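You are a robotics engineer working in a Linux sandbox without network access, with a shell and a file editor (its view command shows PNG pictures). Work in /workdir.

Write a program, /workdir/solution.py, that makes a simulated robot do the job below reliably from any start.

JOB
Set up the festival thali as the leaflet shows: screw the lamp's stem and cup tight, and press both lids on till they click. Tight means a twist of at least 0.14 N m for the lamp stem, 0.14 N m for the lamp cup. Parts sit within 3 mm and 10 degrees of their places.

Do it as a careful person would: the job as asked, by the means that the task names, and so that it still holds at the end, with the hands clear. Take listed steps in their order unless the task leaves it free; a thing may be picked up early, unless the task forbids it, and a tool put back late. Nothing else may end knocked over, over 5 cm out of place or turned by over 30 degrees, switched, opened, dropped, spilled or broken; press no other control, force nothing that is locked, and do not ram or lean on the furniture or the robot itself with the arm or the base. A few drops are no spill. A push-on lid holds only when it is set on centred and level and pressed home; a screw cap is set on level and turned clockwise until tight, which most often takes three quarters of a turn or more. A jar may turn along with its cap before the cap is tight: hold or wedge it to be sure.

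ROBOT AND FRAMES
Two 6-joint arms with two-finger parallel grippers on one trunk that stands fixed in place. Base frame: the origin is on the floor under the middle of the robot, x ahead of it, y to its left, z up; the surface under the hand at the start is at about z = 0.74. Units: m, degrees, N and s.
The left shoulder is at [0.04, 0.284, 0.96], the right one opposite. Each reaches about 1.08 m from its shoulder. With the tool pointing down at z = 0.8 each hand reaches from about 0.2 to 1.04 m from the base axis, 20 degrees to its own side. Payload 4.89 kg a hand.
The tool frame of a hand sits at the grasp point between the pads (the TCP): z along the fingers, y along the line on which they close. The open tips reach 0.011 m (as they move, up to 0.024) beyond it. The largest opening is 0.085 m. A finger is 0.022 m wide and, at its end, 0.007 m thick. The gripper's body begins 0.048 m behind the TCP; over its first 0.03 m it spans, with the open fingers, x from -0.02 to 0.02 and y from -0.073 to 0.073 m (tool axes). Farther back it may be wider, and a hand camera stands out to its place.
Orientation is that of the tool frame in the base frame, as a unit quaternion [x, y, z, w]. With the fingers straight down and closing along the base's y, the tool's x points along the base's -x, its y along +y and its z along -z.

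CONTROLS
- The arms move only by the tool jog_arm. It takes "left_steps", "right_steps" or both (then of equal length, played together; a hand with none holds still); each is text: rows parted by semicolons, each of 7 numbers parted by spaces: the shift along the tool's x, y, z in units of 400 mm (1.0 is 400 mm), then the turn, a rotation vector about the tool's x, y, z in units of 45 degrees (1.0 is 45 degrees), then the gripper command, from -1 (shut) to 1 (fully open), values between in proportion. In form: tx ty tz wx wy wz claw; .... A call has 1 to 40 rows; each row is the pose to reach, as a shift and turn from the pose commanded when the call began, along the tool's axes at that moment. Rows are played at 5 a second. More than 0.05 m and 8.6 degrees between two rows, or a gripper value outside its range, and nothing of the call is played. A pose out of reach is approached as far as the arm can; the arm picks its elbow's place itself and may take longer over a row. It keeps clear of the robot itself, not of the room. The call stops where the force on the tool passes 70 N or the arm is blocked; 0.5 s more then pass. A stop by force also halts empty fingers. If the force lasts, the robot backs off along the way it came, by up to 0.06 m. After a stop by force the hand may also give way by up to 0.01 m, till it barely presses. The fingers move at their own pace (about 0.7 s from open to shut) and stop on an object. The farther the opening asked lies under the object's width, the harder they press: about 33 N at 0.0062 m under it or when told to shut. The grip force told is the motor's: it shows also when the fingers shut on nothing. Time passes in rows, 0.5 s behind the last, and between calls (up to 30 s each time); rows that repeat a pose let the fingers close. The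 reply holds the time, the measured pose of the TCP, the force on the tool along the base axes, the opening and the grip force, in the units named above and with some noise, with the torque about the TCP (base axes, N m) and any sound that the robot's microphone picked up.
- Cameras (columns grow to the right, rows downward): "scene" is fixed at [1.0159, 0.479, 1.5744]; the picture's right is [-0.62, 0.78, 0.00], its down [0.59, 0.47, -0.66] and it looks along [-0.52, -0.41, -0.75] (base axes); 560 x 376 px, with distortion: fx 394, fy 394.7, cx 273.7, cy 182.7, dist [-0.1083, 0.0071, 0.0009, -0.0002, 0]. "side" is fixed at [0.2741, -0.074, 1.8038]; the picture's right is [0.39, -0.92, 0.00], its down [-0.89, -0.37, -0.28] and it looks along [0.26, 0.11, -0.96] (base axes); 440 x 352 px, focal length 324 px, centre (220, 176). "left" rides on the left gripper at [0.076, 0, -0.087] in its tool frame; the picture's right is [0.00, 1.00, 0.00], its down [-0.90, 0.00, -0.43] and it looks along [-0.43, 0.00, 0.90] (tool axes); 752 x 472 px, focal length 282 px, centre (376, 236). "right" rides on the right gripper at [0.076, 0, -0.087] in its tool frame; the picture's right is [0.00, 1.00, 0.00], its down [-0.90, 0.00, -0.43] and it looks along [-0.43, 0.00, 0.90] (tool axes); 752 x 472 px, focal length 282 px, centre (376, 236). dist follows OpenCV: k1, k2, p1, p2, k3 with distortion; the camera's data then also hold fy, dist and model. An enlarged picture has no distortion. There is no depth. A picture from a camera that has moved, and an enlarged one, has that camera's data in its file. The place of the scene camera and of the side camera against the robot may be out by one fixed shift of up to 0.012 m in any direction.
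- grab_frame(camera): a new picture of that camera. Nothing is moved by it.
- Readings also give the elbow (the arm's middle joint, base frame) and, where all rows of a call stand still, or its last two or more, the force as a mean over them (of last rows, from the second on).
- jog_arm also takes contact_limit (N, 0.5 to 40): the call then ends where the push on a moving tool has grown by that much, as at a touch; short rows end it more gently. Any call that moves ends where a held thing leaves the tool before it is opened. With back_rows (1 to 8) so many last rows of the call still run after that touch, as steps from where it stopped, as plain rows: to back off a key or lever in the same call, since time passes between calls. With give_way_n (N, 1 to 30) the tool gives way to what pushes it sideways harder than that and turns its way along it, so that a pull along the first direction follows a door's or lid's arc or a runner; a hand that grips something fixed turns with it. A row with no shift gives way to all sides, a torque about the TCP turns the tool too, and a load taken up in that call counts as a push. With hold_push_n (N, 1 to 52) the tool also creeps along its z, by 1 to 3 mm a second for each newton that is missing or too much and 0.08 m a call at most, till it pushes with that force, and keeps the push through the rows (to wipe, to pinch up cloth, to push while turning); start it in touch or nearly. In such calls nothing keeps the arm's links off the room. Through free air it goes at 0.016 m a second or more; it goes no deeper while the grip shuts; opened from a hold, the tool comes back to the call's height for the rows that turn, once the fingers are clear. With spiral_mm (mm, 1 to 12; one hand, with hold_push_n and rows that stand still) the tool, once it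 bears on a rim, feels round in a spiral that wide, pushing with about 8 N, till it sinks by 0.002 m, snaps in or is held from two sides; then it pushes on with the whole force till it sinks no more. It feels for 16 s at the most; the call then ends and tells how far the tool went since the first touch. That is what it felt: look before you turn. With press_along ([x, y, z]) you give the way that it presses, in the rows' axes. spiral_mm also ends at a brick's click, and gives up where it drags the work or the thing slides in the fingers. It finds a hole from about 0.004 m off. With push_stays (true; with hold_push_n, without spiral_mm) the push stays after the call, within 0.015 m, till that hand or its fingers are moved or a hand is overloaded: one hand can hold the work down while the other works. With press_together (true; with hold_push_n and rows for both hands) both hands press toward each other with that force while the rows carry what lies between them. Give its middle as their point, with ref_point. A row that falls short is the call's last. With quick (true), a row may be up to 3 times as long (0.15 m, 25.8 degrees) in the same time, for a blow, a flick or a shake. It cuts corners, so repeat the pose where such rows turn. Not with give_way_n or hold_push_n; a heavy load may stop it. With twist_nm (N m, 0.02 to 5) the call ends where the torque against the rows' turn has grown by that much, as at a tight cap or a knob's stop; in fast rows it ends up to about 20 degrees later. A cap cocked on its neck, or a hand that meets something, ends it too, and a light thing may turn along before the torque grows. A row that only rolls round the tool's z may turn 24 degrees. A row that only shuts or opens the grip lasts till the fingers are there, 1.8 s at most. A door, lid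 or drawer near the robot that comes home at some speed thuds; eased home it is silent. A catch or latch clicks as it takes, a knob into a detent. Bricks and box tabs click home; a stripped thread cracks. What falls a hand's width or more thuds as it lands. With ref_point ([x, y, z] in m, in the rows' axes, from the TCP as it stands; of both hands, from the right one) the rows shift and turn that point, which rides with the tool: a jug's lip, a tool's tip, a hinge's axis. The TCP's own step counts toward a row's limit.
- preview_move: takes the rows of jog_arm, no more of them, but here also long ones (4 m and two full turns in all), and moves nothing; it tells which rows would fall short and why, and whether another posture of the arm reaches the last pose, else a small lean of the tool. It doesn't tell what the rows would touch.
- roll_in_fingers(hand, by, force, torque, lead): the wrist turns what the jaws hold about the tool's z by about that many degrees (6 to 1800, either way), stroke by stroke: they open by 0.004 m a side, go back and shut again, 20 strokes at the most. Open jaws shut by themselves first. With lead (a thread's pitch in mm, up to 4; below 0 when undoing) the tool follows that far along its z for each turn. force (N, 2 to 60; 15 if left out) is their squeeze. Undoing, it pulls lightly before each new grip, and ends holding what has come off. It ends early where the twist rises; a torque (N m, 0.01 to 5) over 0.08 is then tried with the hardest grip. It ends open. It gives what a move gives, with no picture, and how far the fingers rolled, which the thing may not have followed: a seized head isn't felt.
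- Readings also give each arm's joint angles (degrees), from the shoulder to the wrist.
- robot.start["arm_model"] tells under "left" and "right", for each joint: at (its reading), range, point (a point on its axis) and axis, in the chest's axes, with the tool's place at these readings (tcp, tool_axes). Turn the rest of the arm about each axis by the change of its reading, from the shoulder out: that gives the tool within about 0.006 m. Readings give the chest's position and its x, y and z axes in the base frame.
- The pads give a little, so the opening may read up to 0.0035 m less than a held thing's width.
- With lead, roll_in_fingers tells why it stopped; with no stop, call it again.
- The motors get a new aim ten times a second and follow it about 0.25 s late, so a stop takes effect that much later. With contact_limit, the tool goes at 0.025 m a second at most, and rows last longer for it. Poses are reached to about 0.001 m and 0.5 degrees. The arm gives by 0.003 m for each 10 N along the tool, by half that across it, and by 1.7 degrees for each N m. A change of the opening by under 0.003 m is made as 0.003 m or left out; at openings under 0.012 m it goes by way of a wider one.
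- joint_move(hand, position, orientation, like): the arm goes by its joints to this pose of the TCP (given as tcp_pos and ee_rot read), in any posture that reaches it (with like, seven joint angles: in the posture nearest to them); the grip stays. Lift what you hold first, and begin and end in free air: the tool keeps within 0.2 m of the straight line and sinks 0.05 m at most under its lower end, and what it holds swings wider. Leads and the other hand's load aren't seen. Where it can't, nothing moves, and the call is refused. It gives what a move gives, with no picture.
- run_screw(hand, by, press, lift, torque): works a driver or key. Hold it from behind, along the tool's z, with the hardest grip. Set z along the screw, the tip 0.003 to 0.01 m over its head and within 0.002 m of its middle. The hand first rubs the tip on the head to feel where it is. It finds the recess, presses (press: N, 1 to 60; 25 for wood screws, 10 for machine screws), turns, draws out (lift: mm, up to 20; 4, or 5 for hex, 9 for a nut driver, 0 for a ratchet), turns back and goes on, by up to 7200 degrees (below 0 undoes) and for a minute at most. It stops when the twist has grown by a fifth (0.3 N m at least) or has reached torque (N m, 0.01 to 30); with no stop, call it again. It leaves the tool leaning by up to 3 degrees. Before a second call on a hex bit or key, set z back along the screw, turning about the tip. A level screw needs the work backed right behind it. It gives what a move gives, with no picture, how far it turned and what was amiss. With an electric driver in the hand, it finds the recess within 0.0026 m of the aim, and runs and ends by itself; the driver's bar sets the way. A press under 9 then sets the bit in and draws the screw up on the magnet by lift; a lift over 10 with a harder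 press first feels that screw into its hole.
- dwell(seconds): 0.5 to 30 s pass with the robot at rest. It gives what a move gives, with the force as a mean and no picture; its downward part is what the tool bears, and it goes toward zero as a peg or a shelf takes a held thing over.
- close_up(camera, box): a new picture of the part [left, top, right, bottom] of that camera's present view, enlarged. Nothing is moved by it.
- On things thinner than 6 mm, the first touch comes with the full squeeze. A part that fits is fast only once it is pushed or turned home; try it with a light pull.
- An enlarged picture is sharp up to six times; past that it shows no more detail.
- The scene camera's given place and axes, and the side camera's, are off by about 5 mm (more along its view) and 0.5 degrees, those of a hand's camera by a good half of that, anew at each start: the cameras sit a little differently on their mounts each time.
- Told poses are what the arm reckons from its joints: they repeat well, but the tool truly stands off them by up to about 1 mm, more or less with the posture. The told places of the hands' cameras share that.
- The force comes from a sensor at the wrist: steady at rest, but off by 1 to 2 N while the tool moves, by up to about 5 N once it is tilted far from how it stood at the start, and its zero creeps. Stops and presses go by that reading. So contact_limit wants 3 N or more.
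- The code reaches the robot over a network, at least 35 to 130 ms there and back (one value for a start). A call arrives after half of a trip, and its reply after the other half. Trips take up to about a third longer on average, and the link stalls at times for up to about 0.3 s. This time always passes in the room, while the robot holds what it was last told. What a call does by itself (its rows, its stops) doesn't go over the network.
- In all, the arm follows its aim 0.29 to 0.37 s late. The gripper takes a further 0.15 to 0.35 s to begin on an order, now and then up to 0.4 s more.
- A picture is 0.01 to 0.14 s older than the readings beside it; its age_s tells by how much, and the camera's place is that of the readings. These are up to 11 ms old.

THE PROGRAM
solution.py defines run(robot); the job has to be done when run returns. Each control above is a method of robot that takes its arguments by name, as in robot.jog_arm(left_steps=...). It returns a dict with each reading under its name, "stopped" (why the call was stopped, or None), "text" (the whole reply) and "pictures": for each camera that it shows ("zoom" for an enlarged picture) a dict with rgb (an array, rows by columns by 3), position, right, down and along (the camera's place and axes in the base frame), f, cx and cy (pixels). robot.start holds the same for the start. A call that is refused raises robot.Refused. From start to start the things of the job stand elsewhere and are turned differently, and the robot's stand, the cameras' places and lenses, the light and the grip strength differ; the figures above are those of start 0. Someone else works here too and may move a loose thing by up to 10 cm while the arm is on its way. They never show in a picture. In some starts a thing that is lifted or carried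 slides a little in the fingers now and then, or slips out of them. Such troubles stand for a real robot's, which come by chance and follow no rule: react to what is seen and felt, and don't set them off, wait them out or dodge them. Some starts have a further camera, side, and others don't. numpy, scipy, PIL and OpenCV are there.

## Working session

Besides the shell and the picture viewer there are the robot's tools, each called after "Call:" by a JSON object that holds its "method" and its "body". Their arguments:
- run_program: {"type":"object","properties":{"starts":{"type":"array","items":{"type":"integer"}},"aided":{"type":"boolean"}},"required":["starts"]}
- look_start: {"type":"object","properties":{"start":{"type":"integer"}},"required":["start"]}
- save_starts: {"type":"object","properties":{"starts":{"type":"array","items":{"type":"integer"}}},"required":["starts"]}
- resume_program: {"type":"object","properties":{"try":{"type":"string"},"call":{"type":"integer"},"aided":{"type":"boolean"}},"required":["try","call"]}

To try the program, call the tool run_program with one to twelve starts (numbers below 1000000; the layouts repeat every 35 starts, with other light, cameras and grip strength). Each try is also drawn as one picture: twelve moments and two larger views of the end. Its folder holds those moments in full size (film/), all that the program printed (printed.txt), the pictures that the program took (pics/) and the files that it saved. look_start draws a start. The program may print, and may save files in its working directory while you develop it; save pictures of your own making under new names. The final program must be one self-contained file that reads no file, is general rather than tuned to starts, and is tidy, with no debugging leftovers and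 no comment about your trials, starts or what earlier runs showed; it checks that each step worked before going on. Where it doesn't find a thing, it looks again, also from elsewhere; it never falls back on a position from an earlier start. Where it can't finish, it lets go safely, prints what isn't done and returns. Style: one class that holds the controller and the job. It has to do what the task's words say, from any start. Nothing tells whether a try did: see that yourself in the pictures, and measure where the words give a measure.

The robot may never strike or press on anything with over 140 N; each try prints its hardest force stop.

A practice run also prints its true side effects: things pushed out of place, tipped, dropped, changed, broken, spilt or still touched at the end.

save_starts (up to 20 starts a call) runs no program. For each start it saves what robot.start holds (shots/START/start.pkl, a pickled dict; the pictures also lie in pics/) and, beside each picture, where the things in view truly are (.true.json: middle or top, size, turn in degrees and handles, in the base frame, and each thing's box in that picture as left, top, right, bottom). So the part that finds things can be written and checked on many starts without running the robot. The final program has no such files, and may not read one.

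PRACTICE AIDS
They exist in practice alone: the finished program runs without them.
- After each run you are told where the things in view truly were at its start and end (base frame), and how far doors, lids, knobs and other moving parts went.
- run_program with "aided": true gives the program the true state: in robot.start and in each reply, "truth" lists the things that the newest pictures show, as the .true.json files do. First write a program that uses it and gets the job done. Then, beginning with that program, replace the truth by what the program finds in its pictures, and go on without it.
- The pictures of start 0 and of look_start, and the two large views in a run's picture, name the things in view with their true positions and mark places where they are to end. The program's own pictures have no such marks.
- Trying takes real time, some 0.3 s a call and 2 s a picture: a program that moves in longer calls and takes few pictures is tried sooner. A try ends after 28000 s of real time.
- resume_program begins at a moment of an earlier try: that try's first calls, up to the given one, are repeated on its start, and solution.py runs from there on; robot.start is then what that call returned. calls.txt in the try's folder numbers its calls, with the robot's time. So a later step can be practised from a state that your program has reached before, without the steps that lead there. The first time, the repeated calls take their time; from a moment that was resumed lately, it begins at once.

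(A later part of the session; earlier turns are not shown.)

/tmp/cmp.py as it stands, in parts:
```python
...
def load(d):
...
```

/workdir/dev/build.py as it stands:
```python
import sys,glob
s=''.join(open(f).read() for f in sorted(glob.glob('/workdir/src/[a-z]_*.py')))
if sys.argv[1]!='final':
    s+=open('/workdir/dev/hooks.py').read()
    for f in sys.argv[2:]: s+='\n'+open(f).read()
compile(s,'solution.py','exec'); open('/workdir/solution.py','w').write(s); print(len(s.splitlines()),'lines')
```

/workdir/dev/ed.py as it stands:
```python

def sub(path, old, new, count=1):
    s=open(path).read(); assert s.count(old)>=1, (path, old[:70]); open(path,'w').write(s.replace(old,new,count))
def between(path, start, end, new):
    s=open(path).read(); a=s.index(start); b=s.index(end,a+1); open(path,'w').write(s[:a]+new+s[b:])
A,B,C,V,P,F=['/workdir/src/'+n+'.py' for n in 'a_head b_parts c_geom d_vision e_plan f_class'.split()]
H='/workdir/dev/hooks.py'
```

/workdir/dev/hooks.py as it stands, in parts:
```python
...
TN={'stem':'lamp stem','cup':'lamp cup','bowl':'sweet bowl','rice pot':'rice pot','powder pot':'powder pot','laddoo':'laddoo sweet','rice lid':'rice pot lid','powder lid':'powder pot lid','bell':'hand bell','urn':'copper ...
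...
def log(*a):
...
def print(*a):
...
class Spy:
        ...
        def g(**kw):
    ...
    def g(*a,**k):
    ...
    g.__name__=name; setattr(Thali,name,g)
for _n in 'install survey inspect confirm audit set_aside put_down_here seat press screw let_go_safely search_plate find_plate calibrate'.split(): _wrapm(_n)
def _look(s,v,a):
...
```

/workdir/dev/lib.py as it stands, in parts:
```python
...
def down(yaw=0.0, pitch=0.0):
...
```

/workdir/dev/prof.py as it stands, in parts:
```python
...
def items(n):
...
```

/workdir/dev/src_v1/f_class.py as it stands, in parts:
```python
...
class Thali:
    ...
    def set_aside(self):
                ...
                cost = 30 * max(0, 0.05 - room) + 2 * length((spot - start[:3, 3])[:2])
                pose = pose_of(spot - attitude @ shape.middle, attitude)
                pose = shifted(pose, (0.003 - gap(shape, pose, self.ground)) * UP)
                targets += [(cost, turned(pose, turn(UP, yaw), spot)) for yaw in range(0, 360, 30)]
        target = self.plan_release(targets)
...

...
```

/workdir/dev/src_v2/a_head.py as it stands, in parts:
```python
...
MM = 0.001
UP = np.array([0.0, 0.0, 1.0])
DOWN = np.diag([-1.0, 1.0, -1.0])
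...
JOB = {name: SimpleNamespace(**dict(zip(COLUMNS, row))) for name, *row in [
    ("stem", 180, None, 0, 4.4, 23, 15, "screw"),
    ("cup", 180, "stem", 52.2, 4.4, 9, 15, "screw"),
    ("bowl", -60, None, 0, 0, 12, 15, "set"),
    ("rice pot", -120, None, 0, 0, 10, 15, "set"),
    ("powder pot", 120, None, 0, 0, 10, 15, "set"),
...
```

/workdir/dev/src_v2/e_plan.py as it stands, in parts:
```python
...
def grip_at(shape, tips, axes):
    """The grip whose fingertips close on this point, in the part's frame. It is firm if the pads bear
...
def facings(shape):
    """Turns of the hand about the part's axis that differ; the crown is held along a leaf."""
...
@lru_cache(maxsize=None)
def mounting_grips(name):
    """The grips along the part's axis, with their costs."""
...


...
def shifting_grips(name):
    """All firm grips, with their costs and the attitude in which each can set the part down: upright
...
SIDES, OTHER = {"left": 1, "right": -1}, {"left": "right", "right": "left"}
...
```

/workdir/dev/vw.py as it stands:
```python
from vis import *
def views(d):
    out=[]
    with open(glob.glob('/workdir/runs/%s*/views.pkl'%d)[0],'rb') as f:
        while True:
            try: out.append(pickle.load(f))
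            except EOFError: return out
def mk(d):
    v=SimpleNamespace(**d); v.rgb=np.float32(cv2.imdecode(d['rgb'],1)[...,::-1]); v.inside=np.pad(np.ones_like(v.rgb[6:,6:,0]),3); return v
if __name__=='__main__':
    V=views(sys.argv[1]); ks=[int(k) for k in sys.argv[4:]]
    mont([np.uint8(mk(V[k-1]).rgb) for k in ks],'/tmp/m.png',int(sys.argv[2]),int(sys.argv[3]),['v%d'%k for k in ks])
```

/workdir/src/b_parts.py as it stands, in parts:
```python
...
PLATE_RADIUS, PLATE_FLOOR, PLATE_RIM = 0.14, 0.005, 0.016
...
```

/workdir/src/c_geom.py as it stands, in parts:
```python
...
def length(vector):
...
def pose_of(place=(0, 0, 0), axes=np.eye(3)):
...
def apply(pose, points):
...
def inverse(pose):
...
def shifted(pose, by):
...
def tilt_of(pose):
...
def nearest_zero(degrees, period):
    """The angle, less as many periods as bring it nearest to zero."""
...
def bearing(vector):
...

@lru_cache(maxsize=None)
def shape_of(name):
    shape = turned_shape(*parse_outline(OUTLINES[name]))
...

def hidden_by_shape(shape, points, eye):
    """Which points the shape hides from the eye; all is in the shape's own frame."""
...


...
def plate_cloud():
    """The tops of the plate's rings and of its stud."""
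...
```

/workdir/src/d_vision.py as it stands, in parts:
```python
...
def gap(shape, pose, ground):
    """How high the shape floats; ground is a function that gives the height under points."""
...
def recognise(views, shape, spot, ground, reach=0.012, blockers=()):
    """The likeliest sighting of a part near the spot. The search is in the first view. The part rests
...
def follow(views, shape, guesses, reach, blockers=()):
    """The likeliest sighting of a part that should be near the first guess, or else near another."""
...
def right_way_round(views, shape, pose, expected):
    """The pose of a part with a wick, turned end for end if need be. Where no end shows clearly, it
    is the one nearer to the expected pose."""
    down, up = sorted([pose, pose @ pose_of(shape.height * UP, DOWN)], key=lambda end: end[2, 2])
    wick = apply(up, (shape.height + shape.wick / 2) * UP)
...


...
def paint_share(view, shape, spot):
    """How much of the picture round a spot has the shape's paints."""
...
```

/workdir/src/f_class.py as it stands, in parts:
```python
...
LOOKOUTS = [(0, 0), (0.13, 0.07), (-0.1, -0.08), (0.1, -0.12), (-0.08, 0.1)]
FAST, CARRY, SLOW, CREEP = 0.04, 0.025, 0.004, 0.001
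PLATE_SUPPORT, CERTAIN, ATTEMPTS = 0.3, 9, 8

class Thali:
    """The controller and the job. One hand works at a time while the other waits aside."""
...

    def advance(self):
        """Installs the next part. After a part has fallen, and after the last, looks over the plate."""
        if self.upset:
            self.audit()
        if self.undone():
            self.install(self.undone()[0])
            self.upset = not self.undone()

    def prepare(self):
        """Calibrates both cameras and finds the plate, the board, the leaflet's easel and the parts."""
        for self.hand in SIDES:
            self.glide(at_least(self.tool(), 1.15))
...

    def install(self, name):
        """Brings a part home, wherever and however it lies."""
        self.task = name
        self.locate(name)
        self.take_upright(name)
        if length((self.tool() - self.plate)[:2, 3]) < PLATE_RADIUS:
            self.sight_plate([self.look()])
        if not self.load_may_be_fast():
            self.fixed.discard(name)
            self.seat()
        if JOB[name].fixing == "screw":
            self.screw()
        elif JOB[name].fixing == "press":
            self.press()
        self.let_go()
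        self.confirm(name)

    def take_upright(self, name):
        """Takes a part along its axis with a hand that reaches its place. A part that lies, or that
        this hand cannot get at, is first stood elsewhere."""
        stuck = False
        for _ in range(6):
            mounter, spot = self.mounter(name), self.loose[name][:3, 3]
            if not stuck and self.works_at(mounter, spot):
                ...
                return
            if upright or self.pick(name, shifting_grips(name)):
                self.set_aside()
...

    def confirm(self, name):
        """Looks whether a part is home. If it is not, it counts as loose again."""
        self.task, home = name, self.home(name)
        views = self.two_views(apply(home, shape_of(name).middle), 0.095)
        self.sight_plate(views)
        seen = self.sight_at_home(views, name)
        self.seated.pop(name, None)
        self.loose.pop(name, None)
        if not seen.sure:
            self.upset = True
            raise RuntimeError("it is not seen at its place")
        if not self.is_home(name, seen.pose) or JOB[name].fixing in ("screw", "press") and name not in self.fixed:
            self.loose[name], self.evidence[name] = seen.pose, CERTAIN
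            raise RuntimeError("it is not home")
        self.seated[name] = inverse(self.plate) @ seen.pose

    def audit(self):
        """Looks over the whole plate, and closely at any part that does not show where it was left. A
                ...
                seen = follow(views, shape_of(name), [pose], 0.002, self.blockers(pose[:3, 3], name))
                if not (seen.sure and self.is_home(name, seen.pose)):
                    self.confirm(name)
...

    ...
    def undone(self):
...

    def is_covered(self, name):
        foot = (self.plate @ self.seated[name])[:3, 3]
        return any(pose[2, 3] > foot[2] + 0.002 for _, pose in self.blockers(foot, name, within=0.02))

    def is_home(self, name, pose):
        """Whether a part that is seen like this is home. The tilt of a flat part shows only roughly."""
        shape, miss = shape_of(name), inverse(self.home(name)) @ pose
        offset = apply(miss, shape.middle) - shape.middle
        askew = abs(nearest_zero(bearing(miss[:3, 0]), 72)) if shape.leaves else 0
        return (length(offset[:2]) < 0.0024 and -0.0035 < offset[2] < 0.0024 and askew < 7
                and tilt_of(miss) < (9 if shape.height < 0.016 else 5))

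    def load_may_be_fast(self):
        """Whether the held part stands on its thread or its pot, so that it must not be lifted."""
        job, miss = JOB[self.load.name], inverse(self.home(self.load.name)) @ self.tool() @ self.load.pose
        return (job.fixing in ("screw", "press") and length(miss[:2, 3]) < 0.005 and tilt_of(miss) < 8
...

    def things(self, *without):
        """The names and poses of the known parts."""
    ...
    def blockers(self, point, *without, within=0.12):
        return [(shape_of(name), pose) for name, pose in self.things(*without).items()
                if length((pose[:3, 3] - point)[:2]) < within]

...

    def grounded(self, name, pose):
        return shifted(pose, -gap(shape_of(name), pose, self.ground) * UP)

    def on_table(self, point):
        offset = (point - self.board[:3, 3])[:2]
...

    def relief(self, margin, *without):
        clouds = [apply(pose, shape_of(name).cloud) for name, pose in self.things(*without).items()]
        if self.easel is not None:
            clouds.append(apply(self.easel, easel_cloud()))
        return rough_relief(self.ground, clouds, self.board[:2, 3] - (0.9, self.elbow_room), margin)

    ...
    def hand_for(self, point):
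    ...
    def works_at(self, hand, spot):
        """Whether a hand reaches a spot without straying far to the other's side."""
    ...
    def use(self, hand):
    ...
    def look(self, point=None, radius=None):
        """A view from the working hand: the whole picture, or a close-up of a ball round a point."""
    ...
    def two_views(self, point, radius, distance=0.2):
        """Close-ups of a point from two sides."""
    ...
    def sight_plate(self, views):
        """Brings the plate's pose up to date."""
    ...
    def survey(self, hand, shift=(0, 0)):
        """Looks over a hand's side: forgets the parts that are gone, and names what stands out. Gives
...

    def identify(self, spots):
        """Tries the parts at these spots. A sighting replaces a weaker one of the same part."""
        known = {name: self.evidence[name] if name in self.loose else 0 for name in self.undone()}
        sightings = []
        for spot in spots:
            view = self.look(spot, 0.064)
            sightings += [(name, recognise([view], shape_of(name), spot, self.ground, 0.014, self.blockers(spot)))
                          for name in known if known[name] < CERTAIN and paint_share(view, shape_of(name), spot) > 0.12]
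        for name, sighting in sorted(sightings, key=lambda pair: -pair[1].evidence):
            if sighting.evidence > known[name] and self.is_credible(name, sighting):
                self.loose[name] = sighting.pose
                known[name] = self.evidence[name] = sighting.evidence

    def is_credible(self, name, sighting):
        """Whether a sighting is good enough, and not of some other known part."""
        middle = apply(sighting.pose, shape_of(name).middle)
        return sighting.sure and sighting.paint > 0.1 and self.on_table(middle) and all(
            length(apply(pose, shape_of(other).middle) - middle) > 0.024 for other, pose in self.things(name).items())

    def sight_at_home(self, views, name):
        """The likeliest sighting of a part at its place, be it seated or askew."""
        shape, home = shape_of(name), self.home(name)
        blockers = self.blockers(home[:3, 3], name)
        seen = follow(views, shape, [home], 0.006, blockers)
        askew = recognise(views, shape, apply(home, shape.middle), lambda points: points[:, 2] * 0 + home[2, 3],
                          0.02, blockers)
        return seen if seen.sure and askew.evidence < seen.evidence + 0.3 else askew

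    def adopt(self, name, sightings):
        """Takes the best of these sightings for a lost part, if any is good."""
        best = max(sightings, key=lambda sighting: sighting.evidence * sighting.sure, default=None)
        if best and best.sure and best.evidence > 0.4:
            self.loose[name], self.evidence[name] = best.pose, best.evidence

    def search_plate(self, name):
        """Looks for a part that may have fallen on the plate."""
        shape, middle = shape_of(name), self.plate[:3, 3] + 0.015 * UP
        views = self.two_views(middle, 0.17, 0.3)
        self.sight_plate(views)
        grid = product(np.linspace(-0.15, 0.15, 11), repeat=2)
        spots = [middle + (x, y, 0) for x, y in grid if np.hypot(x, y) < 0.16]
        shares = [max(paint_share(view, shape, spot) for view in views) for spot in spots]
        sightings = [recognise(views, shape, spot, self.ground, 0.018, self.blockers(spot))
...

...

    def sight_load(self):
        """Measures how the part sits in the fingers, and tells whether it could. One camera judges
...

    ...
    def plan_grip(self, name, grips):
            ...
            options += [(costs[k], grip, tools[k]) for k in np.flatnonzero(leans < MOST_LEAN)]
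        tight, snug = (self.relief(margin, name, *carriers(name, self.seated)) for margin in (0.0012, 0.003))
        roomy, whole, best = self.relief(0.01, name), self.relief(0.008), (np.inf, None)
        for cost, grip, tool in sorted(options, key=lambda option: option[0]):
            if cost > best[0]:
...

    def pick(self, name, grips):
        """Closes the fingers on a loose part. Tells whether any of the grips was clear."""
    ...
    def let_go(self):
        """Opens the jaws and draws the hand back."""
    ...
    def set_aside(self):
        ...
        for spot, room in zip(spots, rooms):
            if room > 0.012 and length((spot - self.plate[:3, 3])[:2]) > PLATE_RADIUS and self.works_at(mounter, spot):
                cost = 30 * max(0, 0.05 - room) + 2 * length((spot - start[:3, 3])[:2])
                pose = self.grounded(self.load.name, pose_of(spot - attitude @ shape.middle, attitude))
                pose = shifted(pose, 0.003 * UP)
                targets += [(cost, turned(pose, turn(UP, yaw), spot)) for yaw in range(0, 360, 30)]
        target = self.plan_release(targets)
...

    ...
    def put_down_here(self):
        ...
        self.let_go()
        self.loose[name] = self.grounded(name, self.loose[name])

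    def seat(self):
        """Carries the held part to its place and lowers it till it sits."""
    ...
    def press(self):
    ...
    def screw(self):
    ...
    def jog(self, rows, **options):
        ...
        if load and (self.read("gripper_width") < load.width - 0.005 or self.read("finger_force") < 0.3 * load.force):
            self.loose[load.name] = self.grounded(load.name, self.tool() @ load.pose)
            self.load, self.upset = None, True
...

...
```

```bash
cd /workdir && cat > /tmp/e2.py <<'EOF'
import sys; sys.path.insert(0,'/workdir/dev')
from ed import *
between(F,'    def advance(self):','    def prepare(self):','''    def advance(self):
        """Installs the next part. After a part has fallen, and after the last, looks over the plate."""
        if self.upset:
            if self.undone():
                self.find_fallen(self.undone()[0])
            self.audit()
        if self.undone():
            self.install(self.undone()[0])
            self.upset = not self.undone()

''')
between(F,'    def install(self, name):','    def take_upright(self','''    def install(self, name):
        """Brings a part home, wherever and however it lies."""
        self.task = name
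        self.locate(name)
        if not self.is_done(name, self.loose[name]):
            self.take_upright(name)
            self.mount(name)
        self.confirm(name)

    def mount(self, name):
        """Seats the held part, makes it fast if it calls for that, and lets go."""
        if self.on_plate(self.tool()[:3, 3]):
            self.sight_plate([self.look()])
        if not self.load_may_be_fast():
            self.fixed.discard(name)
            self.seat()
        if JOB[name].fixing == "screw":
            self.screw()
        elif JOB[name].fixing == "press":
            self.press()
        self.let_go()

''')
sub(F,"            if upright or self.pick(name, shifting_grips(name)):","            if upright or self.pick(name, shifting_grips(name)) or self.pick(name, mounting_grips(name, FISHING)):")
between(F,'    def confirm(self, name):','    def audit(self):','''    def confirm(self, name):
        """Looks whether a part is home. If it is not, it counts as loose again."""
        self.task, middle = name, middle_of(name, self.home(name))
        views = self.two_views(middle, 0.095)
        self.sight_plate(views)
        seen = self.sight_near(views, name, middle)
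        self.seated.pop(name, None)
        self.loose.pop(name, None)
        if not seen.sure:
            self.upset = True
            raise RuntimeError("it is not seen at its place")
        if not self.is_done(name, seen.pose):
            self.loose[name], self.evidence[name] = seen.pose, CERTAIN
            raise RuntimeError("it is not home")
        self.seated[name] = inverse(self.plate) @ seen.pose

''')
sub(F,"if not (seen.sure and self.is_home(name, seen.pose)):","if not (seen.sure and self.is_done(name, seen.pose)):")
between(F,'    def is_covered(self','    def load_may_be_fast','''    def is_covered(self, name):
        middle = middle_of(name, self.plate @ self.seated[name])
        return any(apply(pose, shape.middle)[2] > middle[2] + 0.005
                   for shape, pose in self.blockers(middle, name, within=0.03))

    def is_done(self, name, pose):
        """Whether a part that is seen like this is home and fast. The tilt of a flat part shows only roughly."""
        shape, miss = shape_of(name), inverse(self.home(name)) @ pose
        offset = apply(miss, shape.middle) - shape.middle
        askew = abs(nearest_zero(bearing(miss[:3, 0]), 72)) if shape.leaves else 0
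        return (length(offset[:2]) < 0.0024 and -0.0035 < offset[2] < 0.0024 and askew < 7
                and tilt_of(miss) < (9 if shape.height < 0.016 else 5)
                and (name in self.fixed or JOB[name].fixing not in ("screw", "press")))

''')
sub(F,'''                if length((pose[:3, 3] - point)[:2]) < within]''','''                if length((middle_of(name, pose) - point)[:2]) < within]''')
between(F,'    def grounded(self','    def on_table(self','''    def fallen(self, name, pose):
        """Where a part comes to rest if it falls straight down."""
        return shifted(pose, -max(0, gap(shape_of(name), pose, self.relief(0, name))) * UP)

    def on_plate(self, point):
        return length((point - self.plate[:3, 3])[:2]) < PLATE_RADIUS

''')
sub(F,'''        if self.easel is not None:
            clouds.append''','''        clouds.append(apply(self.plate, plate_cloud()) - margin / 2 * UP)
        if self.easel is not None:
            clouds.append''')
between(F,'    def identify(self','    def sight_load(self','''    def identify(self, spots):
        """Tries the parts at these spots. A sighting replaces a weaker one of the same part."""
        known = {name: self.evidence[name] if name in self.loose else LEAST_EVIDENCE for name in self.undone()}
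        sightings = []
        for spot in spots:
            view = self.look(spot, 0.064)
            sightings += [(name, recognise([view], shape_of(name), spot, self.ground, 0.014, self.blockers(spot)))
                          for name in known if known[name] < CERTAIN and paint_share(view, shape_of(name), spot) > 0.12]
        for name, seen in sorted(sightings, key=lambda pair: known[pair[0]] - pair[1].evidence):
            if seen.sure and seen.paint > 0.1 and seen.evidence > known[name] and self.has_room(name, seen.pose):
                self.loose[name] = seen.pose
                known[name] = self.evidence[name] = seen.evidence

    def has_room(self, name, pose):
        """Whether a part can be there: on the table, and beside or above the other known parts."""
        middle = middle_of(name, pose)
        offsets = {other: middle - middle_of(other, place) for other, place in self.things(name).items()}
        return self.on_table(middle) and all(length(offset) > 0.024 or other in self.seated and offset[2] > 0.007
                                             for other, offset in offsets.items())

    def sight_near(self, views, name, spot):
        """The likeliest sighting of a part whose middle is near a spot. On the plate it may be home,
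        or be perched on something."""
        shape, home, blockers = shape_of(name), self.home(name), self.blockers(spot, name)
        grounds = [self.ground, None] if self.on_plate(spot) else [self.ground]
        sightings = [recognise(views, shape, spot, ground, 0.018, blockers) for ground in grounds]
        for seen in sightings:
            if not self.has_room(name, seen.pose):
                seen.sure, seen.evidence = False, -CERTAIN
        best = max(sightings, key=lambda seen: (seen.sure, seen.evidence))
        if length(middle_of(name, home) - spot) < 0.012:
            seen = follow(views, shape, [home], 0.006, blockers)
            if seen.sure and best.evidence < seen.evidence + 0.3:
                return seen
        return best

    def adopt(self, name, seen):
        """Takes a sighting for a lost part, if it is good."""
        if seen.sure and seen.paint > 0.1 and seen.evidence > LEAST_EVIDENCE:
            self.loose[name], self.evidence[name] = seen.pose, seen.evidence

    def search_closely(self, name, spots):
        """Looks for a lost part from near by, at one spot after the other."""
        for spot in spots:
            if name not in self.loose:
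                self.adopt(name, self.sight_near(self.two_views(spot, 0.07), name, spot))

    def search_plate(self, name):
        """Looks for a part that may have fallen on the plate or on what stands there."""
        shape, middle = shape_of(name), self.plate[:3, 3] + 0.015 * UP
        views = self.two_views(middle, 0.17, 0.3)
        self.sight_plate(views)
        spots = [middle + (x, y, 0) for x, y in product(np.linspace(-0.15, 0.15, 11), repeat=2) if np.hypot(x, y) < 0.16]
        spots += [apply(self.plate @ pose, shape_of(other).height * UP) + 0.008 * UP
                  for other, pose in self.seated.items() if not self.is_covered(other)]
        sightings = [self.sight_near(views, name, spot) for spot in [middle_of(name, self.home(name)), *spots]
                     if max(paint_share(view, shape, spot) for view in views) > 0.08]
        ranked = [middle_of(name, seen.pose) for seen in sorted(sightings, key=lambda seen: -seen.evidence)]
        self.search_closely(name, [spot for number, spot in enumerate(ranked)
                                   if all(length(spot - other) > 0.015 for other in ranked[:number])][:4])

    def search_namesakes(self, name):
        """Looks closely at the parts that were named from afar: the lost one may pass for another."""
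        for other in sorted(self.loose, key=lambda other: self.loose[other][1, 3]):
            if name not in self.loose and self.evidence[other] < CERTAIN:
                spot = middle_of(other, self.loose[other])
                self.use(self.hand_for(spot))
                views = self.two_views(spot, 0.062)
                rival = self.sight_near(views, other, spot)
                del self.loose[other]
                seen = self.sight_near(views, name, spot)
                self.adopt(*((name, seen) if seen.evidence > rival.evidence else (other, rival)))

    def locate(self, name):
        """Finds a part and makes the hand on its side the working one."""
        first = self.hand_for(self.loose[name][:3, 3]) if name in self.loose else self.hand
        shifts = np.roll(LOOKOUTS, -(self.attempt // 2), axis=0)
        for number, (shift, hand) in enumerate(product(shifts, sorted(SIDES, key=lambda hand: hand != first))):
            spots = self.survey(hand, shift)
            if name not in self.loose and number in (1, 7):
                self.search_plate(name)
            if name not in self.loose and number in (4, 5):
                self.search_closely(name, [spot for spot in spots if not self.blockers(spot, within=0.02)][:4])
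            if name not in self.loose and number == 5:
                self.search_namesakes(name)
            if name in self.loose:
                return self.use(self.hand_for(self.loose[name][:3, 3]))
        raise RuntimeError("it is not found")

    def find_fallen(self, name):
        """Measures a part that has fallen, so that it is known what it may hide or stand on."""
        self.task = name
        if name not in self.loose:
            self.locate(name)
        self.inspect(name)

    def inspect(self, name):
        """Measures a loose part closely."""
        shape, middle = shape_of(name), middle_of(name, self.loose[name])
        views = self.two_views(middle, 0.062)
        seen = self.sight_near(views, name, middle)
        if not seen.sure:
            seen = follow(views, shape, [self.loose[name]], 0.004, self.blockers(middle, name))
        if not seen.sure:
            del self.loose[name]
            raise RuntimeError("it is not where it was")
        self.loose[name] = right_way_round(views, shape, seen.pose, self.loose[name]) if shape.wick else seen.pose
        self.evidence[name] = CERTAIN

''')
sub(F,'''        tight, snug = (self.relief(margin, name, *carriers(name, self.seated)) for margin in (0.0012, 0.003))
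        roomy, whole, best = self.relief(0.01, name), self.relief(0.008), (np.inf, None)
''','''        tight, snug, roomy = (self.relief(margin, name) for margin in (0.0012, 0.003, 0.01))
        whole, best = self.relief(0.008), (np.inf, None)
''')
sub(F,'''            if room > 0.012 and length((spot - self.plate[:3, 3])[:2]) > PLATE_RADIUS and self.works_at(mounter, spot):''',
'''            if room > 0.012 and not self.on_plate(spot) and self.works_at(mounter, spot):''')
sub(F,'''                pose = self.grounded(self.load.name, pose_of(spot - attitude @ shape.middle, attitude))
                pose = shifted(pose, 0.003 * UP)
''','''                pose = pose_of(spot - attitude @ shape.middle, attitude)
                pose = shifted(pose, (0.003 - gap(shape, pose, self.ground)) * UP)
''')
sub(F,"self.loose[name] = self.grounded(name, self.loose[name])","self.loose[name] = self.fallen(name, self.loose[name])")
sub(F,"self.loose[load.name] = self.grounded(load.name, self.tool() @ load.pose)","self.loose[load.name] = self.fallen(load.name, self.tool() @ load.pose)")
sub(F,"PLATE_SUPPORT, CERTAIN, ATTEMPTS = 0.3, 9, 8","PLATE_SUPPORT, LEAST_EVIDENCE, CERTAIN, ATTEMPTS = 0.3, 0.42, 9, 8\n# How much higher than usual, in mm, a part may be gripped to fish it out of a hollow.\nFISHING = (4.5, 7.5, 10.5)")
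sub(C,'''def hidden_by_shape(''','''def middle_of(name, pose):
    return apply(pose, shape_of(name).middle)


def hidden_by_shape(''')
between(P,'def mounting_grips(name):','@lru_cache(maxsize=None)\ndef shifting','''def mounting_grips(name, raises=(0, 1.5)):
    """The grips along the part's axis, so many mm higher than usual, with their costs."""
    shape, grips = shape_of(name), []
    for facing, higher in product(facings(shape), raises):
        if (JOB[name].tips + higher + 4) * MM < shape.height:
            grip = grip_at(shape, (JOB[name].tips + higher) * MM * UP, facing @ DOWN)
            grip.rest, grip.cost = None, 0.4 * higher
            grips.append(grip)
    return grips


''')
EOF
python3 /tmp/e2.py; grep -n "is_home\|grounded\|is_credible\|sight_at_home\|apply(.*shape_of(.*).middle)" src/*.py; awk 'length>120{print FILENAME": "FNR}' src/*.py
cat > /tmp/t.py <<'EOF'
import sys; sys.path.insert(0,'/workdir/dev')
from vw import *
for n in JOB:
    print(n,[(round(g.width*1e3,1),g.firm) for g in mounting_grips(n)],[(round(g.width*1e3,1),g.firm) for g in mounting_grips(n,FISHING)])
EOF
python3 /tmp/t.py
```

```text
src/c_geom.py:180:    return apply(pose, shape_of(name).middle)
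src/f_class.py: 471
stem [(np.float64(27.7), np.True_), (np.float64(27.7), np.True_)] [(np.float64(27.7), np.True_), (np.float64(27.7), np.True_), (np.float64(27.7), np.True_)]
cup [(np.float64(47.6), np.True_), (np.float64(47.6), np.True_)] [(np.float64(47.6), np.True_)]
bowl [(np.float64(55.0), np.True_), (np.float64(55.0), np.True_)] [(np.float64(55.0), np.True_)]
rice pot [(np.float64(39.6), np.True_), (np.float64(39.6), np.True_)] [(np.float64(39.6), np.True_), (np.float64(39.6), np.True_), (np.float64(39.6), np.True_)]
powder pot [(np.float64(39.6), np.True_), (np.float64(39.6), np.True_)] [(np.float64(39.6), np.True_), (np.float64(39.6), np.True_), (np.float64(39.6), np.True_)]
laddoo [(np.float64(35.4), np.True_), (np.float64(35.4), np.True_)] [(np.float64(34.7), np.False_), (np.float64(34.0), np.False_), (np.float64(30.4), np.False_)]
rice lid [(np.float64(13.6), np.True_), (np.float64(13.6), np.True_)] [(np.float64(13.6), np.True_)]
powder lid [(np.float64(13.6), np.True_), (np.float64(13.6), np.True_)] [(np.float64(13.6), np.True_)]
bell [(np.float64(15.0), np.True_), (np.float64(15.0), np.True_)] [(np.float64(15.0), np.True_), (np.float64(15.0), np.True_), (np.float64(15.0), np.True_)]
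urn [(np.float64(56.2), np.True_), (np.float64(56.2), np.True_)] [(np.float64(56.2), np.True_), (np.float64(56.2), np.False_), (np.float64(54.7), np.False_)]
tea light [(np.float64(37.8), np.True_), (np.float64(37.8), np.True_)] []
crown [(np.float64(52.3), np.False_), (np.float64(52.3), np.False_), (np.float64(52.3), np.False_), (np.float64(52.3), np.False_)] [(np.float64(52.3), np.False_), (np.float64(52.3), np.False_), (np.float64(52.3), np.False_), (np.float64(52.3), np.False_), (np.float64(52.3), np.False_), (np.float64(52.3), np.False_)]
coconut [(np.float64(34.6), np.True_), (np.float64(34.6), np.False_)] [(np.float64(33.6), np.False_), (np.float64(32.8), np.False_), (np.float64(29.2), np.False_)]
```

```bash
cd /workdir && cat > /tmp/e3.py <<'EOF'
import sys; sys.path.insert(0,'/workdir/dev')
from ed import *
sub(F,'''        spots = [middle + (x, y, 0) for x, y in product(np.linspace(-0.15, 0.15, 11), repeat=2) if np.hypot(x, y) < 0.16]
''','''        grid = product(np.linspace(-0.15, 0.15, 11), repeat=2)
        spots = [middle + (x, y, 0) for x, y in grid if np.hypot(x, y) < 0.16]
''')
EOF
python3 /tmp/e3.py
cat > dev/near.py <<'EOF'
from vw import *
import re,os
from multiprocessing import Pool
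np.set_printoptions(precision=1,suppress=True)
KIND=sys.argv[1]
def blank(v):
    X=Thali.__new__(Thali); X.plate=v['plate']; X.board=v['board']; X.easel=v['easel']; X.loose=dict(v['loose']); X.seated=dict(v['seated']); X.fixed=set(JOB); return X
def job(d):
    cv2.setNumThreads(1)
    L=open(d+'/log.txt').read().splitlines(); ks=[]
    for i,l in enumerate(L):
        g=re.search(KIND+r' (?:left|right) (.*)$',l)
        if g:
            for m in L[i+1:i+5]:
                h=re.search(r'(?:fol|rec) %s v(\d+)'%g[1],m)
                if h: ks.append((int(h[1]),g[1])); break
    V=views(os.path.basename(d)); out=[]
    for k,n in ks:
        v=V[k-1]; vs=[mk(v),mk(V[k-2])]; X=blank(v)
        if KIND=='confirm': X.plate=V[min(k,len(V)-1)]['plate']; spot=middle_of(n,X.home(n))
        else:
            spot=middle_of(n,X.loose[n])
            if not X.on_plate(spot): continue
        s=X.sight_near(vs,n,spot); t=v['truth'].get(TN[n]); w=''
        if shape_of(n).wick: w='wick %s'%(tilt_of(right_way_round(vs,shape_of(n),s.pose,X.home(n)))<90)
        out.append('%s v%d %-10s e%.2f p%.2f ev%.2f %s free%d err %s tilt %.0f true %s at %s %s %s'%(os.path.basename(d),k,n,s.edges,s.paint,s.evidence,s.sure,len(s.free),(middle_of(n,s.pose)-t['centre'])*1e3 if t else None,tilt_of(s.pose),t and t['tilt'],(t['centre']-X.plate[:3,3])*1e3 if t else None,'HOME' if X.is_done(n,s.pose) else 'away',w))
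    return out
if __name__=='__main__':
    with Pool(2) as p:
        for o in p.imap(job,sorted(sum([glob.glob('/workdir/runs/%s*'%a) for a in sys.argv[2:]],[]))):
            for l in o: print(l,flush=True)
EOF
cd dev && time OMP_NUM_THREADS=1 python3 near.py inspect 035 > /tmp/ins.txt; cat /tmp/ins.txt | sed 's/035_start//'
```

```text
36 v77 stem       e0.72 p1.49 ev1.14 True free6 err [ 0.4 -0.3 -0.1] tilt 90 true 90 at [-109.6   55.6   18.5] away 
36 v81 stem       e0.70 p1.53 ev1.12 True free6 err [ 0.3 -0.2  0.4] tilt 90 true 90 at [-109.6   55.6   18.5] away 
36 v85 stem       e0.67 p1.51 ev1.19 True free6 err [ 0.3 -0.3  0.6] tilt 90 true 90 at [-109.6   55.6   18.5] away 
36 v93 stem       e0.71 p1.50 ev1.13 True free6 err [ 0.4 -0.3  0. ] tilt 90 true 90 at [-109.6   55.6   18.5] away 
36 v99 stem       e0.72 p1.51 ev1.16 True free6 err [ 0.4 -0.2 -0.3] tilt 90 true 90 at [-109.6   55.6   18.5] away 
36 v519 bowl       e0.80 p1.75 ev2.30 True free3 err [-0.2  0.2  0.7] tilt 0 true 0 at [ 43.1 -75.1   9.8] HOME 
36 v541 rice pot   e0.70 p0.98 ev1.06 True free6 err [0.1 0.1 0.3] tilt 26 true 27 at [ 55.2 109.9  22. ] away 
36 v558 powder pot e0.18 p1.68 ev-0.01 False free6 err [ 41.8  16.1 -29.7] tilt 158 true 124 at [ -31.3 -117.7   21.5] away 
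36 v574 powder pot e0.65 p0.99 ev0.62 True free6 err [-0.9  0.2  0.1] tilt 124 true 124 at [ -31.4 -117.8   20.9] away 
36 v600 laddoo     e0.85 p1.47 ev1.00 True free3 err [-0.1  0.7  0.4] tilt 0 true 0 at [ 43.7 -73.8  22.7] HOME 
36 v604 laddoo     e0.87 p1.49 ev1.05 True free3 err [0.  0.6 0.2] tilt 0 true 0 at [ 43.7 -73.8  22.7] HOME 
36 v608 laddoo     e0.82 p1.50 ev0.97 True free3 err [-0.6  0.1  0.5] tilt 0 true 0 at [ 43.7 -72.8  22.7] HOME 
36 v612 laddoo     e0.86 p1.51 ev1.04 True free3 err [-0.4  0.3  0.7] tilt 0 true 0 at [ 43.7 -72.8  22.7] HOME 
36 v616 laddoo     e0.86 p1.54 ev1.04 True free3 err [-0.4 -0.   0.5] tilt 0 true 0 at [ 43.7 -72.8  22.7] HOME 
36 v620 laddoo     e0.85 p1.43 ev1.01 True free3 err [0.2 0.7 0.6] tilt 0 true 0 at [ 42.7 -74.8  22.7] HOME 
36 v624 laddoo     e0.86 p1.40 ev1.02 True free3 err [-0.1  0.4  0.5] tilt 0 true 0 at [ 42.7 -73.8  22.7] HOME 
42 v103 bowl       e0.78 p1.80 ev2.25 True free6 err [ 0.3  0.2 -0.7] tilt 1 true 0 at [ 42.7 -74.4  11.1] HOME 
42 v135 rice pot   e0.73 p1.31 ev1.27 True free6 err [ 0.5 -1.  -0.8] tilt 27 true 28 at [  5.6 124.3  23.8] away 
42 v177 powder pot e0.60 p1.10 ev0.75 True free6 err [ 0.5 -0.1 -1.6] tilt 90 true 90 at [-13.7 -94.9  20.6] away 
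42 v198 laddoo     e0.87 p1.42 ev1.03 True free3 err [-0.3 -0.1 -0.7] tilt 0 true 0 at [ 40.3 -75.3  23.9] HOME 
42 v202 laddoo     e0.85 p1.46 ev1.00 True free3 err [ 0.   0.1 -0.8] tilt 0 true 0 at [ 41.3 -74.3  23.9] HOME 
42 v206 laddoo     e0.77 p1.45 ev0.90 True free3 err [-0.1 -0.5 -0.7] tilt 0 true 0 at [ 41.3 -73.3  23.9] HOME 
42 v210 laddoo     e0.82 p1.35 ev0.94 True free3 err [ 0.6 -0.4 -1.2] tilt 0 true 0 at [ 40.3 -73.3  23.9] HOME 
42 v214 laddoo     e0.79 p1.37 ev0.90 True free3 err [-0.  -0.4 -0.8] tilt 0 true 0 at [ 41.3 -73.3  23.9] away 
42 v218 laddoo     e0.83 p1.46 ev0.97 True free3 err [ 0.3 -0.1 -1.1] tilt 0 true 0 at [ 41.3 -73.3  23.9] away 
42 v222 laddoo     e0.80 p1.45 ev0.95 True free3 err [ 0.1  0.1 -0.7] tilt 0 true 0 at [ 41.3 -73.3  23.9] away 
50 v63 cup        e0.64 p1.73 ev1.51 True free6 err [-0.4  0.2  0.5] tilt 5 true 7 at [-107.    46.    10.2] away 
50 v80 bowl       e0.70 p1.76 ev2.15 True free4 err [-0.3 -0.   1.8] tilt 0 true 0 at [20.  10.  10.2] away 
50 v119 powder pot e0.58 p1.35 ev0.65 True free6 err [-0.7 -0.1  0.4] tilt 179 true 180 at [18.8 18.9 14.9] away 
50 v216 urn        e0.64 p1.67 ev1.92 True free4 err [-0.5  0.3  0.9] tilt 0 true 0 at [ 97.9 -44.9  28.1] away 
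50 v244 tea light  e0.73 p1.43 ev1.00 True free6 err [0.1 0.3 1.2] tilt 2 true 0 at [-86.3   0.3  70.9] HOME wick True
50 v271 crown      e0.65 p1.74 ev1.40 True free6 err [-1.7 -2.   2.3] tilt 72 true 72 at [84.6 52.1 18.6] away 
50 v275 crown      e0.62 p1.72 ev1.35 True free6 err [-1.5 -1.2  2.2] tilt 72 true 71 at [84.6 51.1 18.6] away 
50 v279 crown      e0.64 p1.47 ev1.11 True free6 err [-1.5 -1.3  1.8] tilt 71 true 71 at [84.6 51.1 18.6] away 
50 v301 crown      e0.66 p1.58 ev1.31 True free6 err [-2.5 -1.7  1.8] tilt 71 true 71 at [85.5 50.9 18.8] away 
50 v323 crown      e0.65 p1.67 ev1.35 True free6 err [-2.6 -1.6  2.6] tilt 71 true 70 at [85.7 51.3 18.5] away 
50 v327 crown      e0.62 p1.72 ev1.32 True free6 err [-2.5 -1.6  1.9] tilt 71 true 70 at [85.7 51.3 18.5] away 
50 v331 crown      e0.64 p1.72 ev1.36 True free6 err [-2.3 -1.3  2. ] tilt 71 true 71 at [85.7 51.3 18.5] away 
56 v59 stem       e0.62 p1.59 ev1.22 True free4 err [0.6 0.1 0.5] tilt 0 true 0 at [-98.8  26.1  29.7] away 
56 v76 cup        e0.63 p1.35 ev1.43 True free4 err [ 0.8 -0.7  0.7] tilt 0 true 0 at [-104.3   37.8    8.6] away 
56 v117 rice pot   e0.67 p0.85 ev0.88 True free4 err [ 0.3 -0.4  0.7] tilt 0 true 0 at [50.  89.1 22.2] away 
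63 v59 stem       e0.72 p1.55 ev1.33 True free3 err [-0.   0.1  0.4] tilt 0 true 0 at [-86.   -0.1  32.5] away 
63 v79 cup        e0.62 p1.62 ev1.56 True free4 err [-0.2  0.5  0.4] tilt 0 true 2 at [-101.3   35.7    8.5] away 
63 v101 bowl       e0.82 p1.73 ev2.15 True free6 err [-0.2  0.3  0.4] tilt 11 true 11 at [86.9 37.6 14. ] away 
63 v118 rice pot   e0.64 p0.90 ev0.67 True free6 err [-0.3  0.7  0.3] tilt 20 true 20 at [33.8 99.5 20.9] away 
63 v450 powder pot e0.61 p0.81 ev0.72 True free4 err [0.7 0.3 0.1] tilt 0 true 0 at [-47.8  88.6  20.6] away 
63 v467 laddoo     e0.81 p1.44 ev1.05 True free4 err [0.1 0.4 0.7] tilt 0 true 0 at [  16.9 -111.3   17.3] away 
63 v471 laddoo     e0.81 p1.47 ev1.07 True free4 err [-0.3 -0.1  0.6] tilt 0 true 0 at [  15.9 -110.3   17.3] away 
63 v505 rice lid   e0.73 p1.33 ev1.06 True free6 err [0.  0.4 0.1] tilt 22 true 22 at [ -39.1 -116.5   19.7] away 
67 v55 stem       e0.64 p1.57 ev0.87 True free6 err [-0.2  0.2 -0.4] tilt 23 true 23 at [-102.7   16.9   35.3] away 
67 v77 cup        e0.57 p1.64 ev0.97 True free6 err [-0.8  0.1 -0.7] tilt 16 true 18 at [-112.3   39.5   13.2] away 
67 v94 bowl       e0.69 p1.52 ev1.56 True free6 err [-0.2  0.  -0.8] tilt 13 true 13 at [-11.1  81.5  16.4] away 
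67 v124 rice pot   e0.63 p0.74 ev0.78 True free6 err [-0.6  0.2 -0.3] tilt 1 true 0 at [-42.2 -74.4  16.2] HOME 
real	0m51.305s
user	1m34.166s
sys	0m0.858s
```

```bash
cd /workdir/dev && time OMP_NUM_THREADS=1 python3 near.py confirm 028 035 > /tmp/con.txt; wc -l /tmp/con.txt; grep -v HOME /tmp/con.txt; grep wick /tmp/con.txt; python3 - <<'EOF'
import re
L=open('/tmp/con.txt').read().splitlines()
print(sum('free4' in l for l in L), min(float(re.search(r' e(\S+)',l[25:])[1]) for l in L if 'HOME' in l))
EOF
```

```text
209 /tmp/con.txt
035_start36 v640 rice pot   e0.51 p0.61 ev-9.00 False free6 err [0.1 1.3 3.9] tilt 177 true 0 at [-42.4 -74.5  15.9] away 
035_start42 v93 cup        e0.52 p1.72 ev1.18 True free6 err [ 0.8 -0.7 -1.4] tilt 5 true 0 at [-86.    0.7  62.1] away 
035_start63 v552 stem       e0.28 p1.09 ev-0.15 False free6 err [-0.3 -1.7  7.4] tilt 5 true 0 at [-85.6  -0.3  29.5] away 
035_start67 v166 rice pot   e0.50 p0.65 ev-9.00 False free6 err [1.3 1.2 2.7] tilt 175 true 0 at [-42.  -75.5  16.4] away 
028_start35 v148 tea light  e0.74 p1.45 ev0.99 True free6 err [ 0.2 -0.8  0.7] tilt 2 true 0 at [-86.4   1.3  71.3] HOME wick True
028_start53 v146 tea light  e0.68 p1.43 ev0.92 True free6 err [-0.6  0.5  0. ] tilt 4 true 0 at [-84.5   0.1  72. ] HOME wick True
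028_start55 v148 tea light  e0.69 p1.43 ev0.91 True free6 err [-0.7  0.4 -0.6] tilt 2 true 0 at [-84.7  -0.2  72.4] HOME wick True
028_start57 v146 tea light  e0.78 p1.36 ev1.10 True free6 err [0.2 0.7 0.6] tilt 2 true 0 at [-85.5  -0.6  71.8] HOME wick True
028_start58 v148 tea light  e0.67 p1.46 ev0.91 True free6 err [-0.2  0.2  1.1] tilt 3 true 0 at [-85.7   0.5  71.6] HOME wick True
028_start59 v154 tea light  e0.69 p1.50 ev0.91 True free6 err [0.1 0.7 0.6] tilt 3 true 0 at [-86.   -1.1  71.2] HOME wick True
028_start60 v146 tea light  e0.66 p1.50 ev0.94 True free3 err [-0.9 -0.1  0.7] tilt 0 true 0 at [-86.1  -0.3  72.3] HOME wick True
028_start61 v158 tea light  e0.70 p1.44 ev0.94 True free6 err [ 0.8 -0.1  1. ] tilt 3 true 0 at [-86.4   0.7  71.2] HOME wick True
028_start64 v153 tea light  e0.70 p1.42 ev0.92 True free6 err [ 0.  -0.2 -0.6] tilt 3 true 0 at [-85.4   1.9  72.6] HOME wick True
028_start65 v148 tea light  e0.58 p1.40 ev0.80 True free3 err [-1.   0.3  0.2] tilt 0 true 0 at [-84.7   1.1  72.5] HOME wick True
028_start68 v180 tea light  e0.72 p1.42 ev0.95 True free6 err [0.5 0.7 2.8] tilt 3 true 0 at [-86.    0.2  69.4] HOME wick True
028_start91 v160 tea light  e0.68 p1.47 ev0.88 True free6 err [ 0.4  0.4 -0.5] tilt 6 true 0 at [-85.6   0.4  72.4] HOME wick True
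035_start50 v251 tea light  e0.68 p1.35 ev0.90 True free6 err [-0.5  0.5  1.2] tilt 2 true 0 at [-84.8  -0.1  71.2] HOME wick True
3 0.34
real	3m18.204s
user	6m26.454s
sys	0m2.556s
```

```bash
cd /workdir/dev && grep -n -B3 -A4 "fol cup v93" ../runs/035_start42/log.txt | cut -c1-160; grep "e0\.[34]" /tmp/con.txt; grep free4 /tmp/con.txt;  OMP_NUM_THREADS=1 python3 near.py confirm 020_start73 025_start41 | grep wick
```

```text
309- 337  653   70   torque 0.225 twist 80
310- 340  658   70 confirm left cup
311- 344  664   71     plate [633.   20.3 753.9] yaw -0.39 tilt 0.00 s0.50
312: 344  664   71     fol cup v93 e0.54 p1.73 ev1.21 sure 6 [547.7  20.2 814.4] tilt 5 err [ 0.7 -0.8 -1.6] true tilt 0
313- 344  664   71     rec cup v93 e0.49 p1.73 ev1.27 sure 4 [547.5  20.9 815.4] tilt 0 err [ 0.5 -0.1 -0.6] true tilt 0
314- 344  664   71   SEATED cup [ 1.3  1.3 -1.2] tilt 5.0
315- 344  664   71 install left bowl
316- 344  664   71 survey left left
035_start50 v232 cup        e0.47 p0.43 ev0.26 False free4 err [0.3 0.2 1. ] tilt 0 true 0 at [-86.    0.1  60.9] HOME 
035_start56 v133 bowl       e0.34 p-0.95 ev-9.00 False free4 err [3.5 1.1 2.1] tilt 0 true 0 at [ 40.2 -75.3  10.8] HOME 
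035_start63 v548 cup        e0.46 p0.35 ev0.17 False free4 err [0.  0.4 1. ] tilt 0 true 0 at [-85.7  -0.3  61. ] HOME 
035_start50 v232 cup        e0.47 p0.43 ev0.26 False free4 err [0.3 0.2 1. ] tilt 0 true 0 at [-86.    0.1  60.9] HOME 
035_start56 v133 bowl       e0.34 p-0.95 ev-9.00 False free4 err [3.5 1.1 2.1] tilt 0 true 0 at [ 40.2 -75.3  10.8] HOME 
035_start63 v548 cup        e0.46 p0.35 ev0.17 False free4 err [0.  0.4 1. ] tilt 0 true 0 at [-85.7  -0.3  61. ] HOME 
020_start73 v173 tea light  e0.73 p1.47 ev1.02 True free3 err [-0.9  0.4 -0.4] tilt 0 true 180 at [-85.4  -0.3  71.5] HOME wick False
025_start41 v173 tea light  e0.75 p1.49 ev1.01 True free6 err [-0.5 -0.1  0.3] tilt 4 true 180 at [-85.1   0.4  70.9] HOME wick False
025_start41 v195 tea light  e0.65 p1.51 ev0.91 True free3 err [-1.5  0.3  1.4] tilt 0 true 180 at [-85.8  -0.1  71. ] HOME wick False
```

```bash
cd /workdir && cat > /tmp/e4.py <<'EOF'
import sys; sys.path.insert(0,'/workdir/dev')
from ed import *
sub(F,"(9 if shape.height < 0.016 else 5)","(9 if shape.height < 0.02 else 6)")
sub(V,'''    """The pose of a part with a wick, turned end for end if need be. Where no end shows clearly, it
    is the one nearer to the expected pose."""
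''','''    """The pose, turned end for end if the part's wick calls for that. Where no end shows clearly, it
    is the one nearer to the expected pose."""
    if not shape.wick:
        return pose
''')
sub(F,"right_way_round(views, shape, seen.pose, self.loose[name]) if shape.wick else seen.pose","right_way_round(views, shape, seen.pose, self.loose[name])")
sub(F,'''        if not self.is_done(name, seen.pose):
            self.loose[name], self.evidence[name] = seen.pose, CERTAIN
            raise RuntimeError("it is not home")
        self.seated[name] = inverse(self.plate) @ seen.pose
''','''        pose = right_way_round(views, shape_of(name), seen.pose, self.home(name))
        if not self.is_done(name, pose):
            self.loose[name], self.evidence[name] = pose, CERTAIN
            raise RuntimeError("it is not home")
        self.seated[name] = inverse(self.plate) @ pose
''')
sub(H,"search_plate find_plate","search_plate search_namesakes find_fallen find_plate")
sub('/workdir/dev/near.py',"if shape_of(n).wick: w=","if shape_of(n).wick: w=")
EOF
python3 /tmp/e4.py; python3 dev/build.py dev dev/drops.py
```

```text
2110 lines
```

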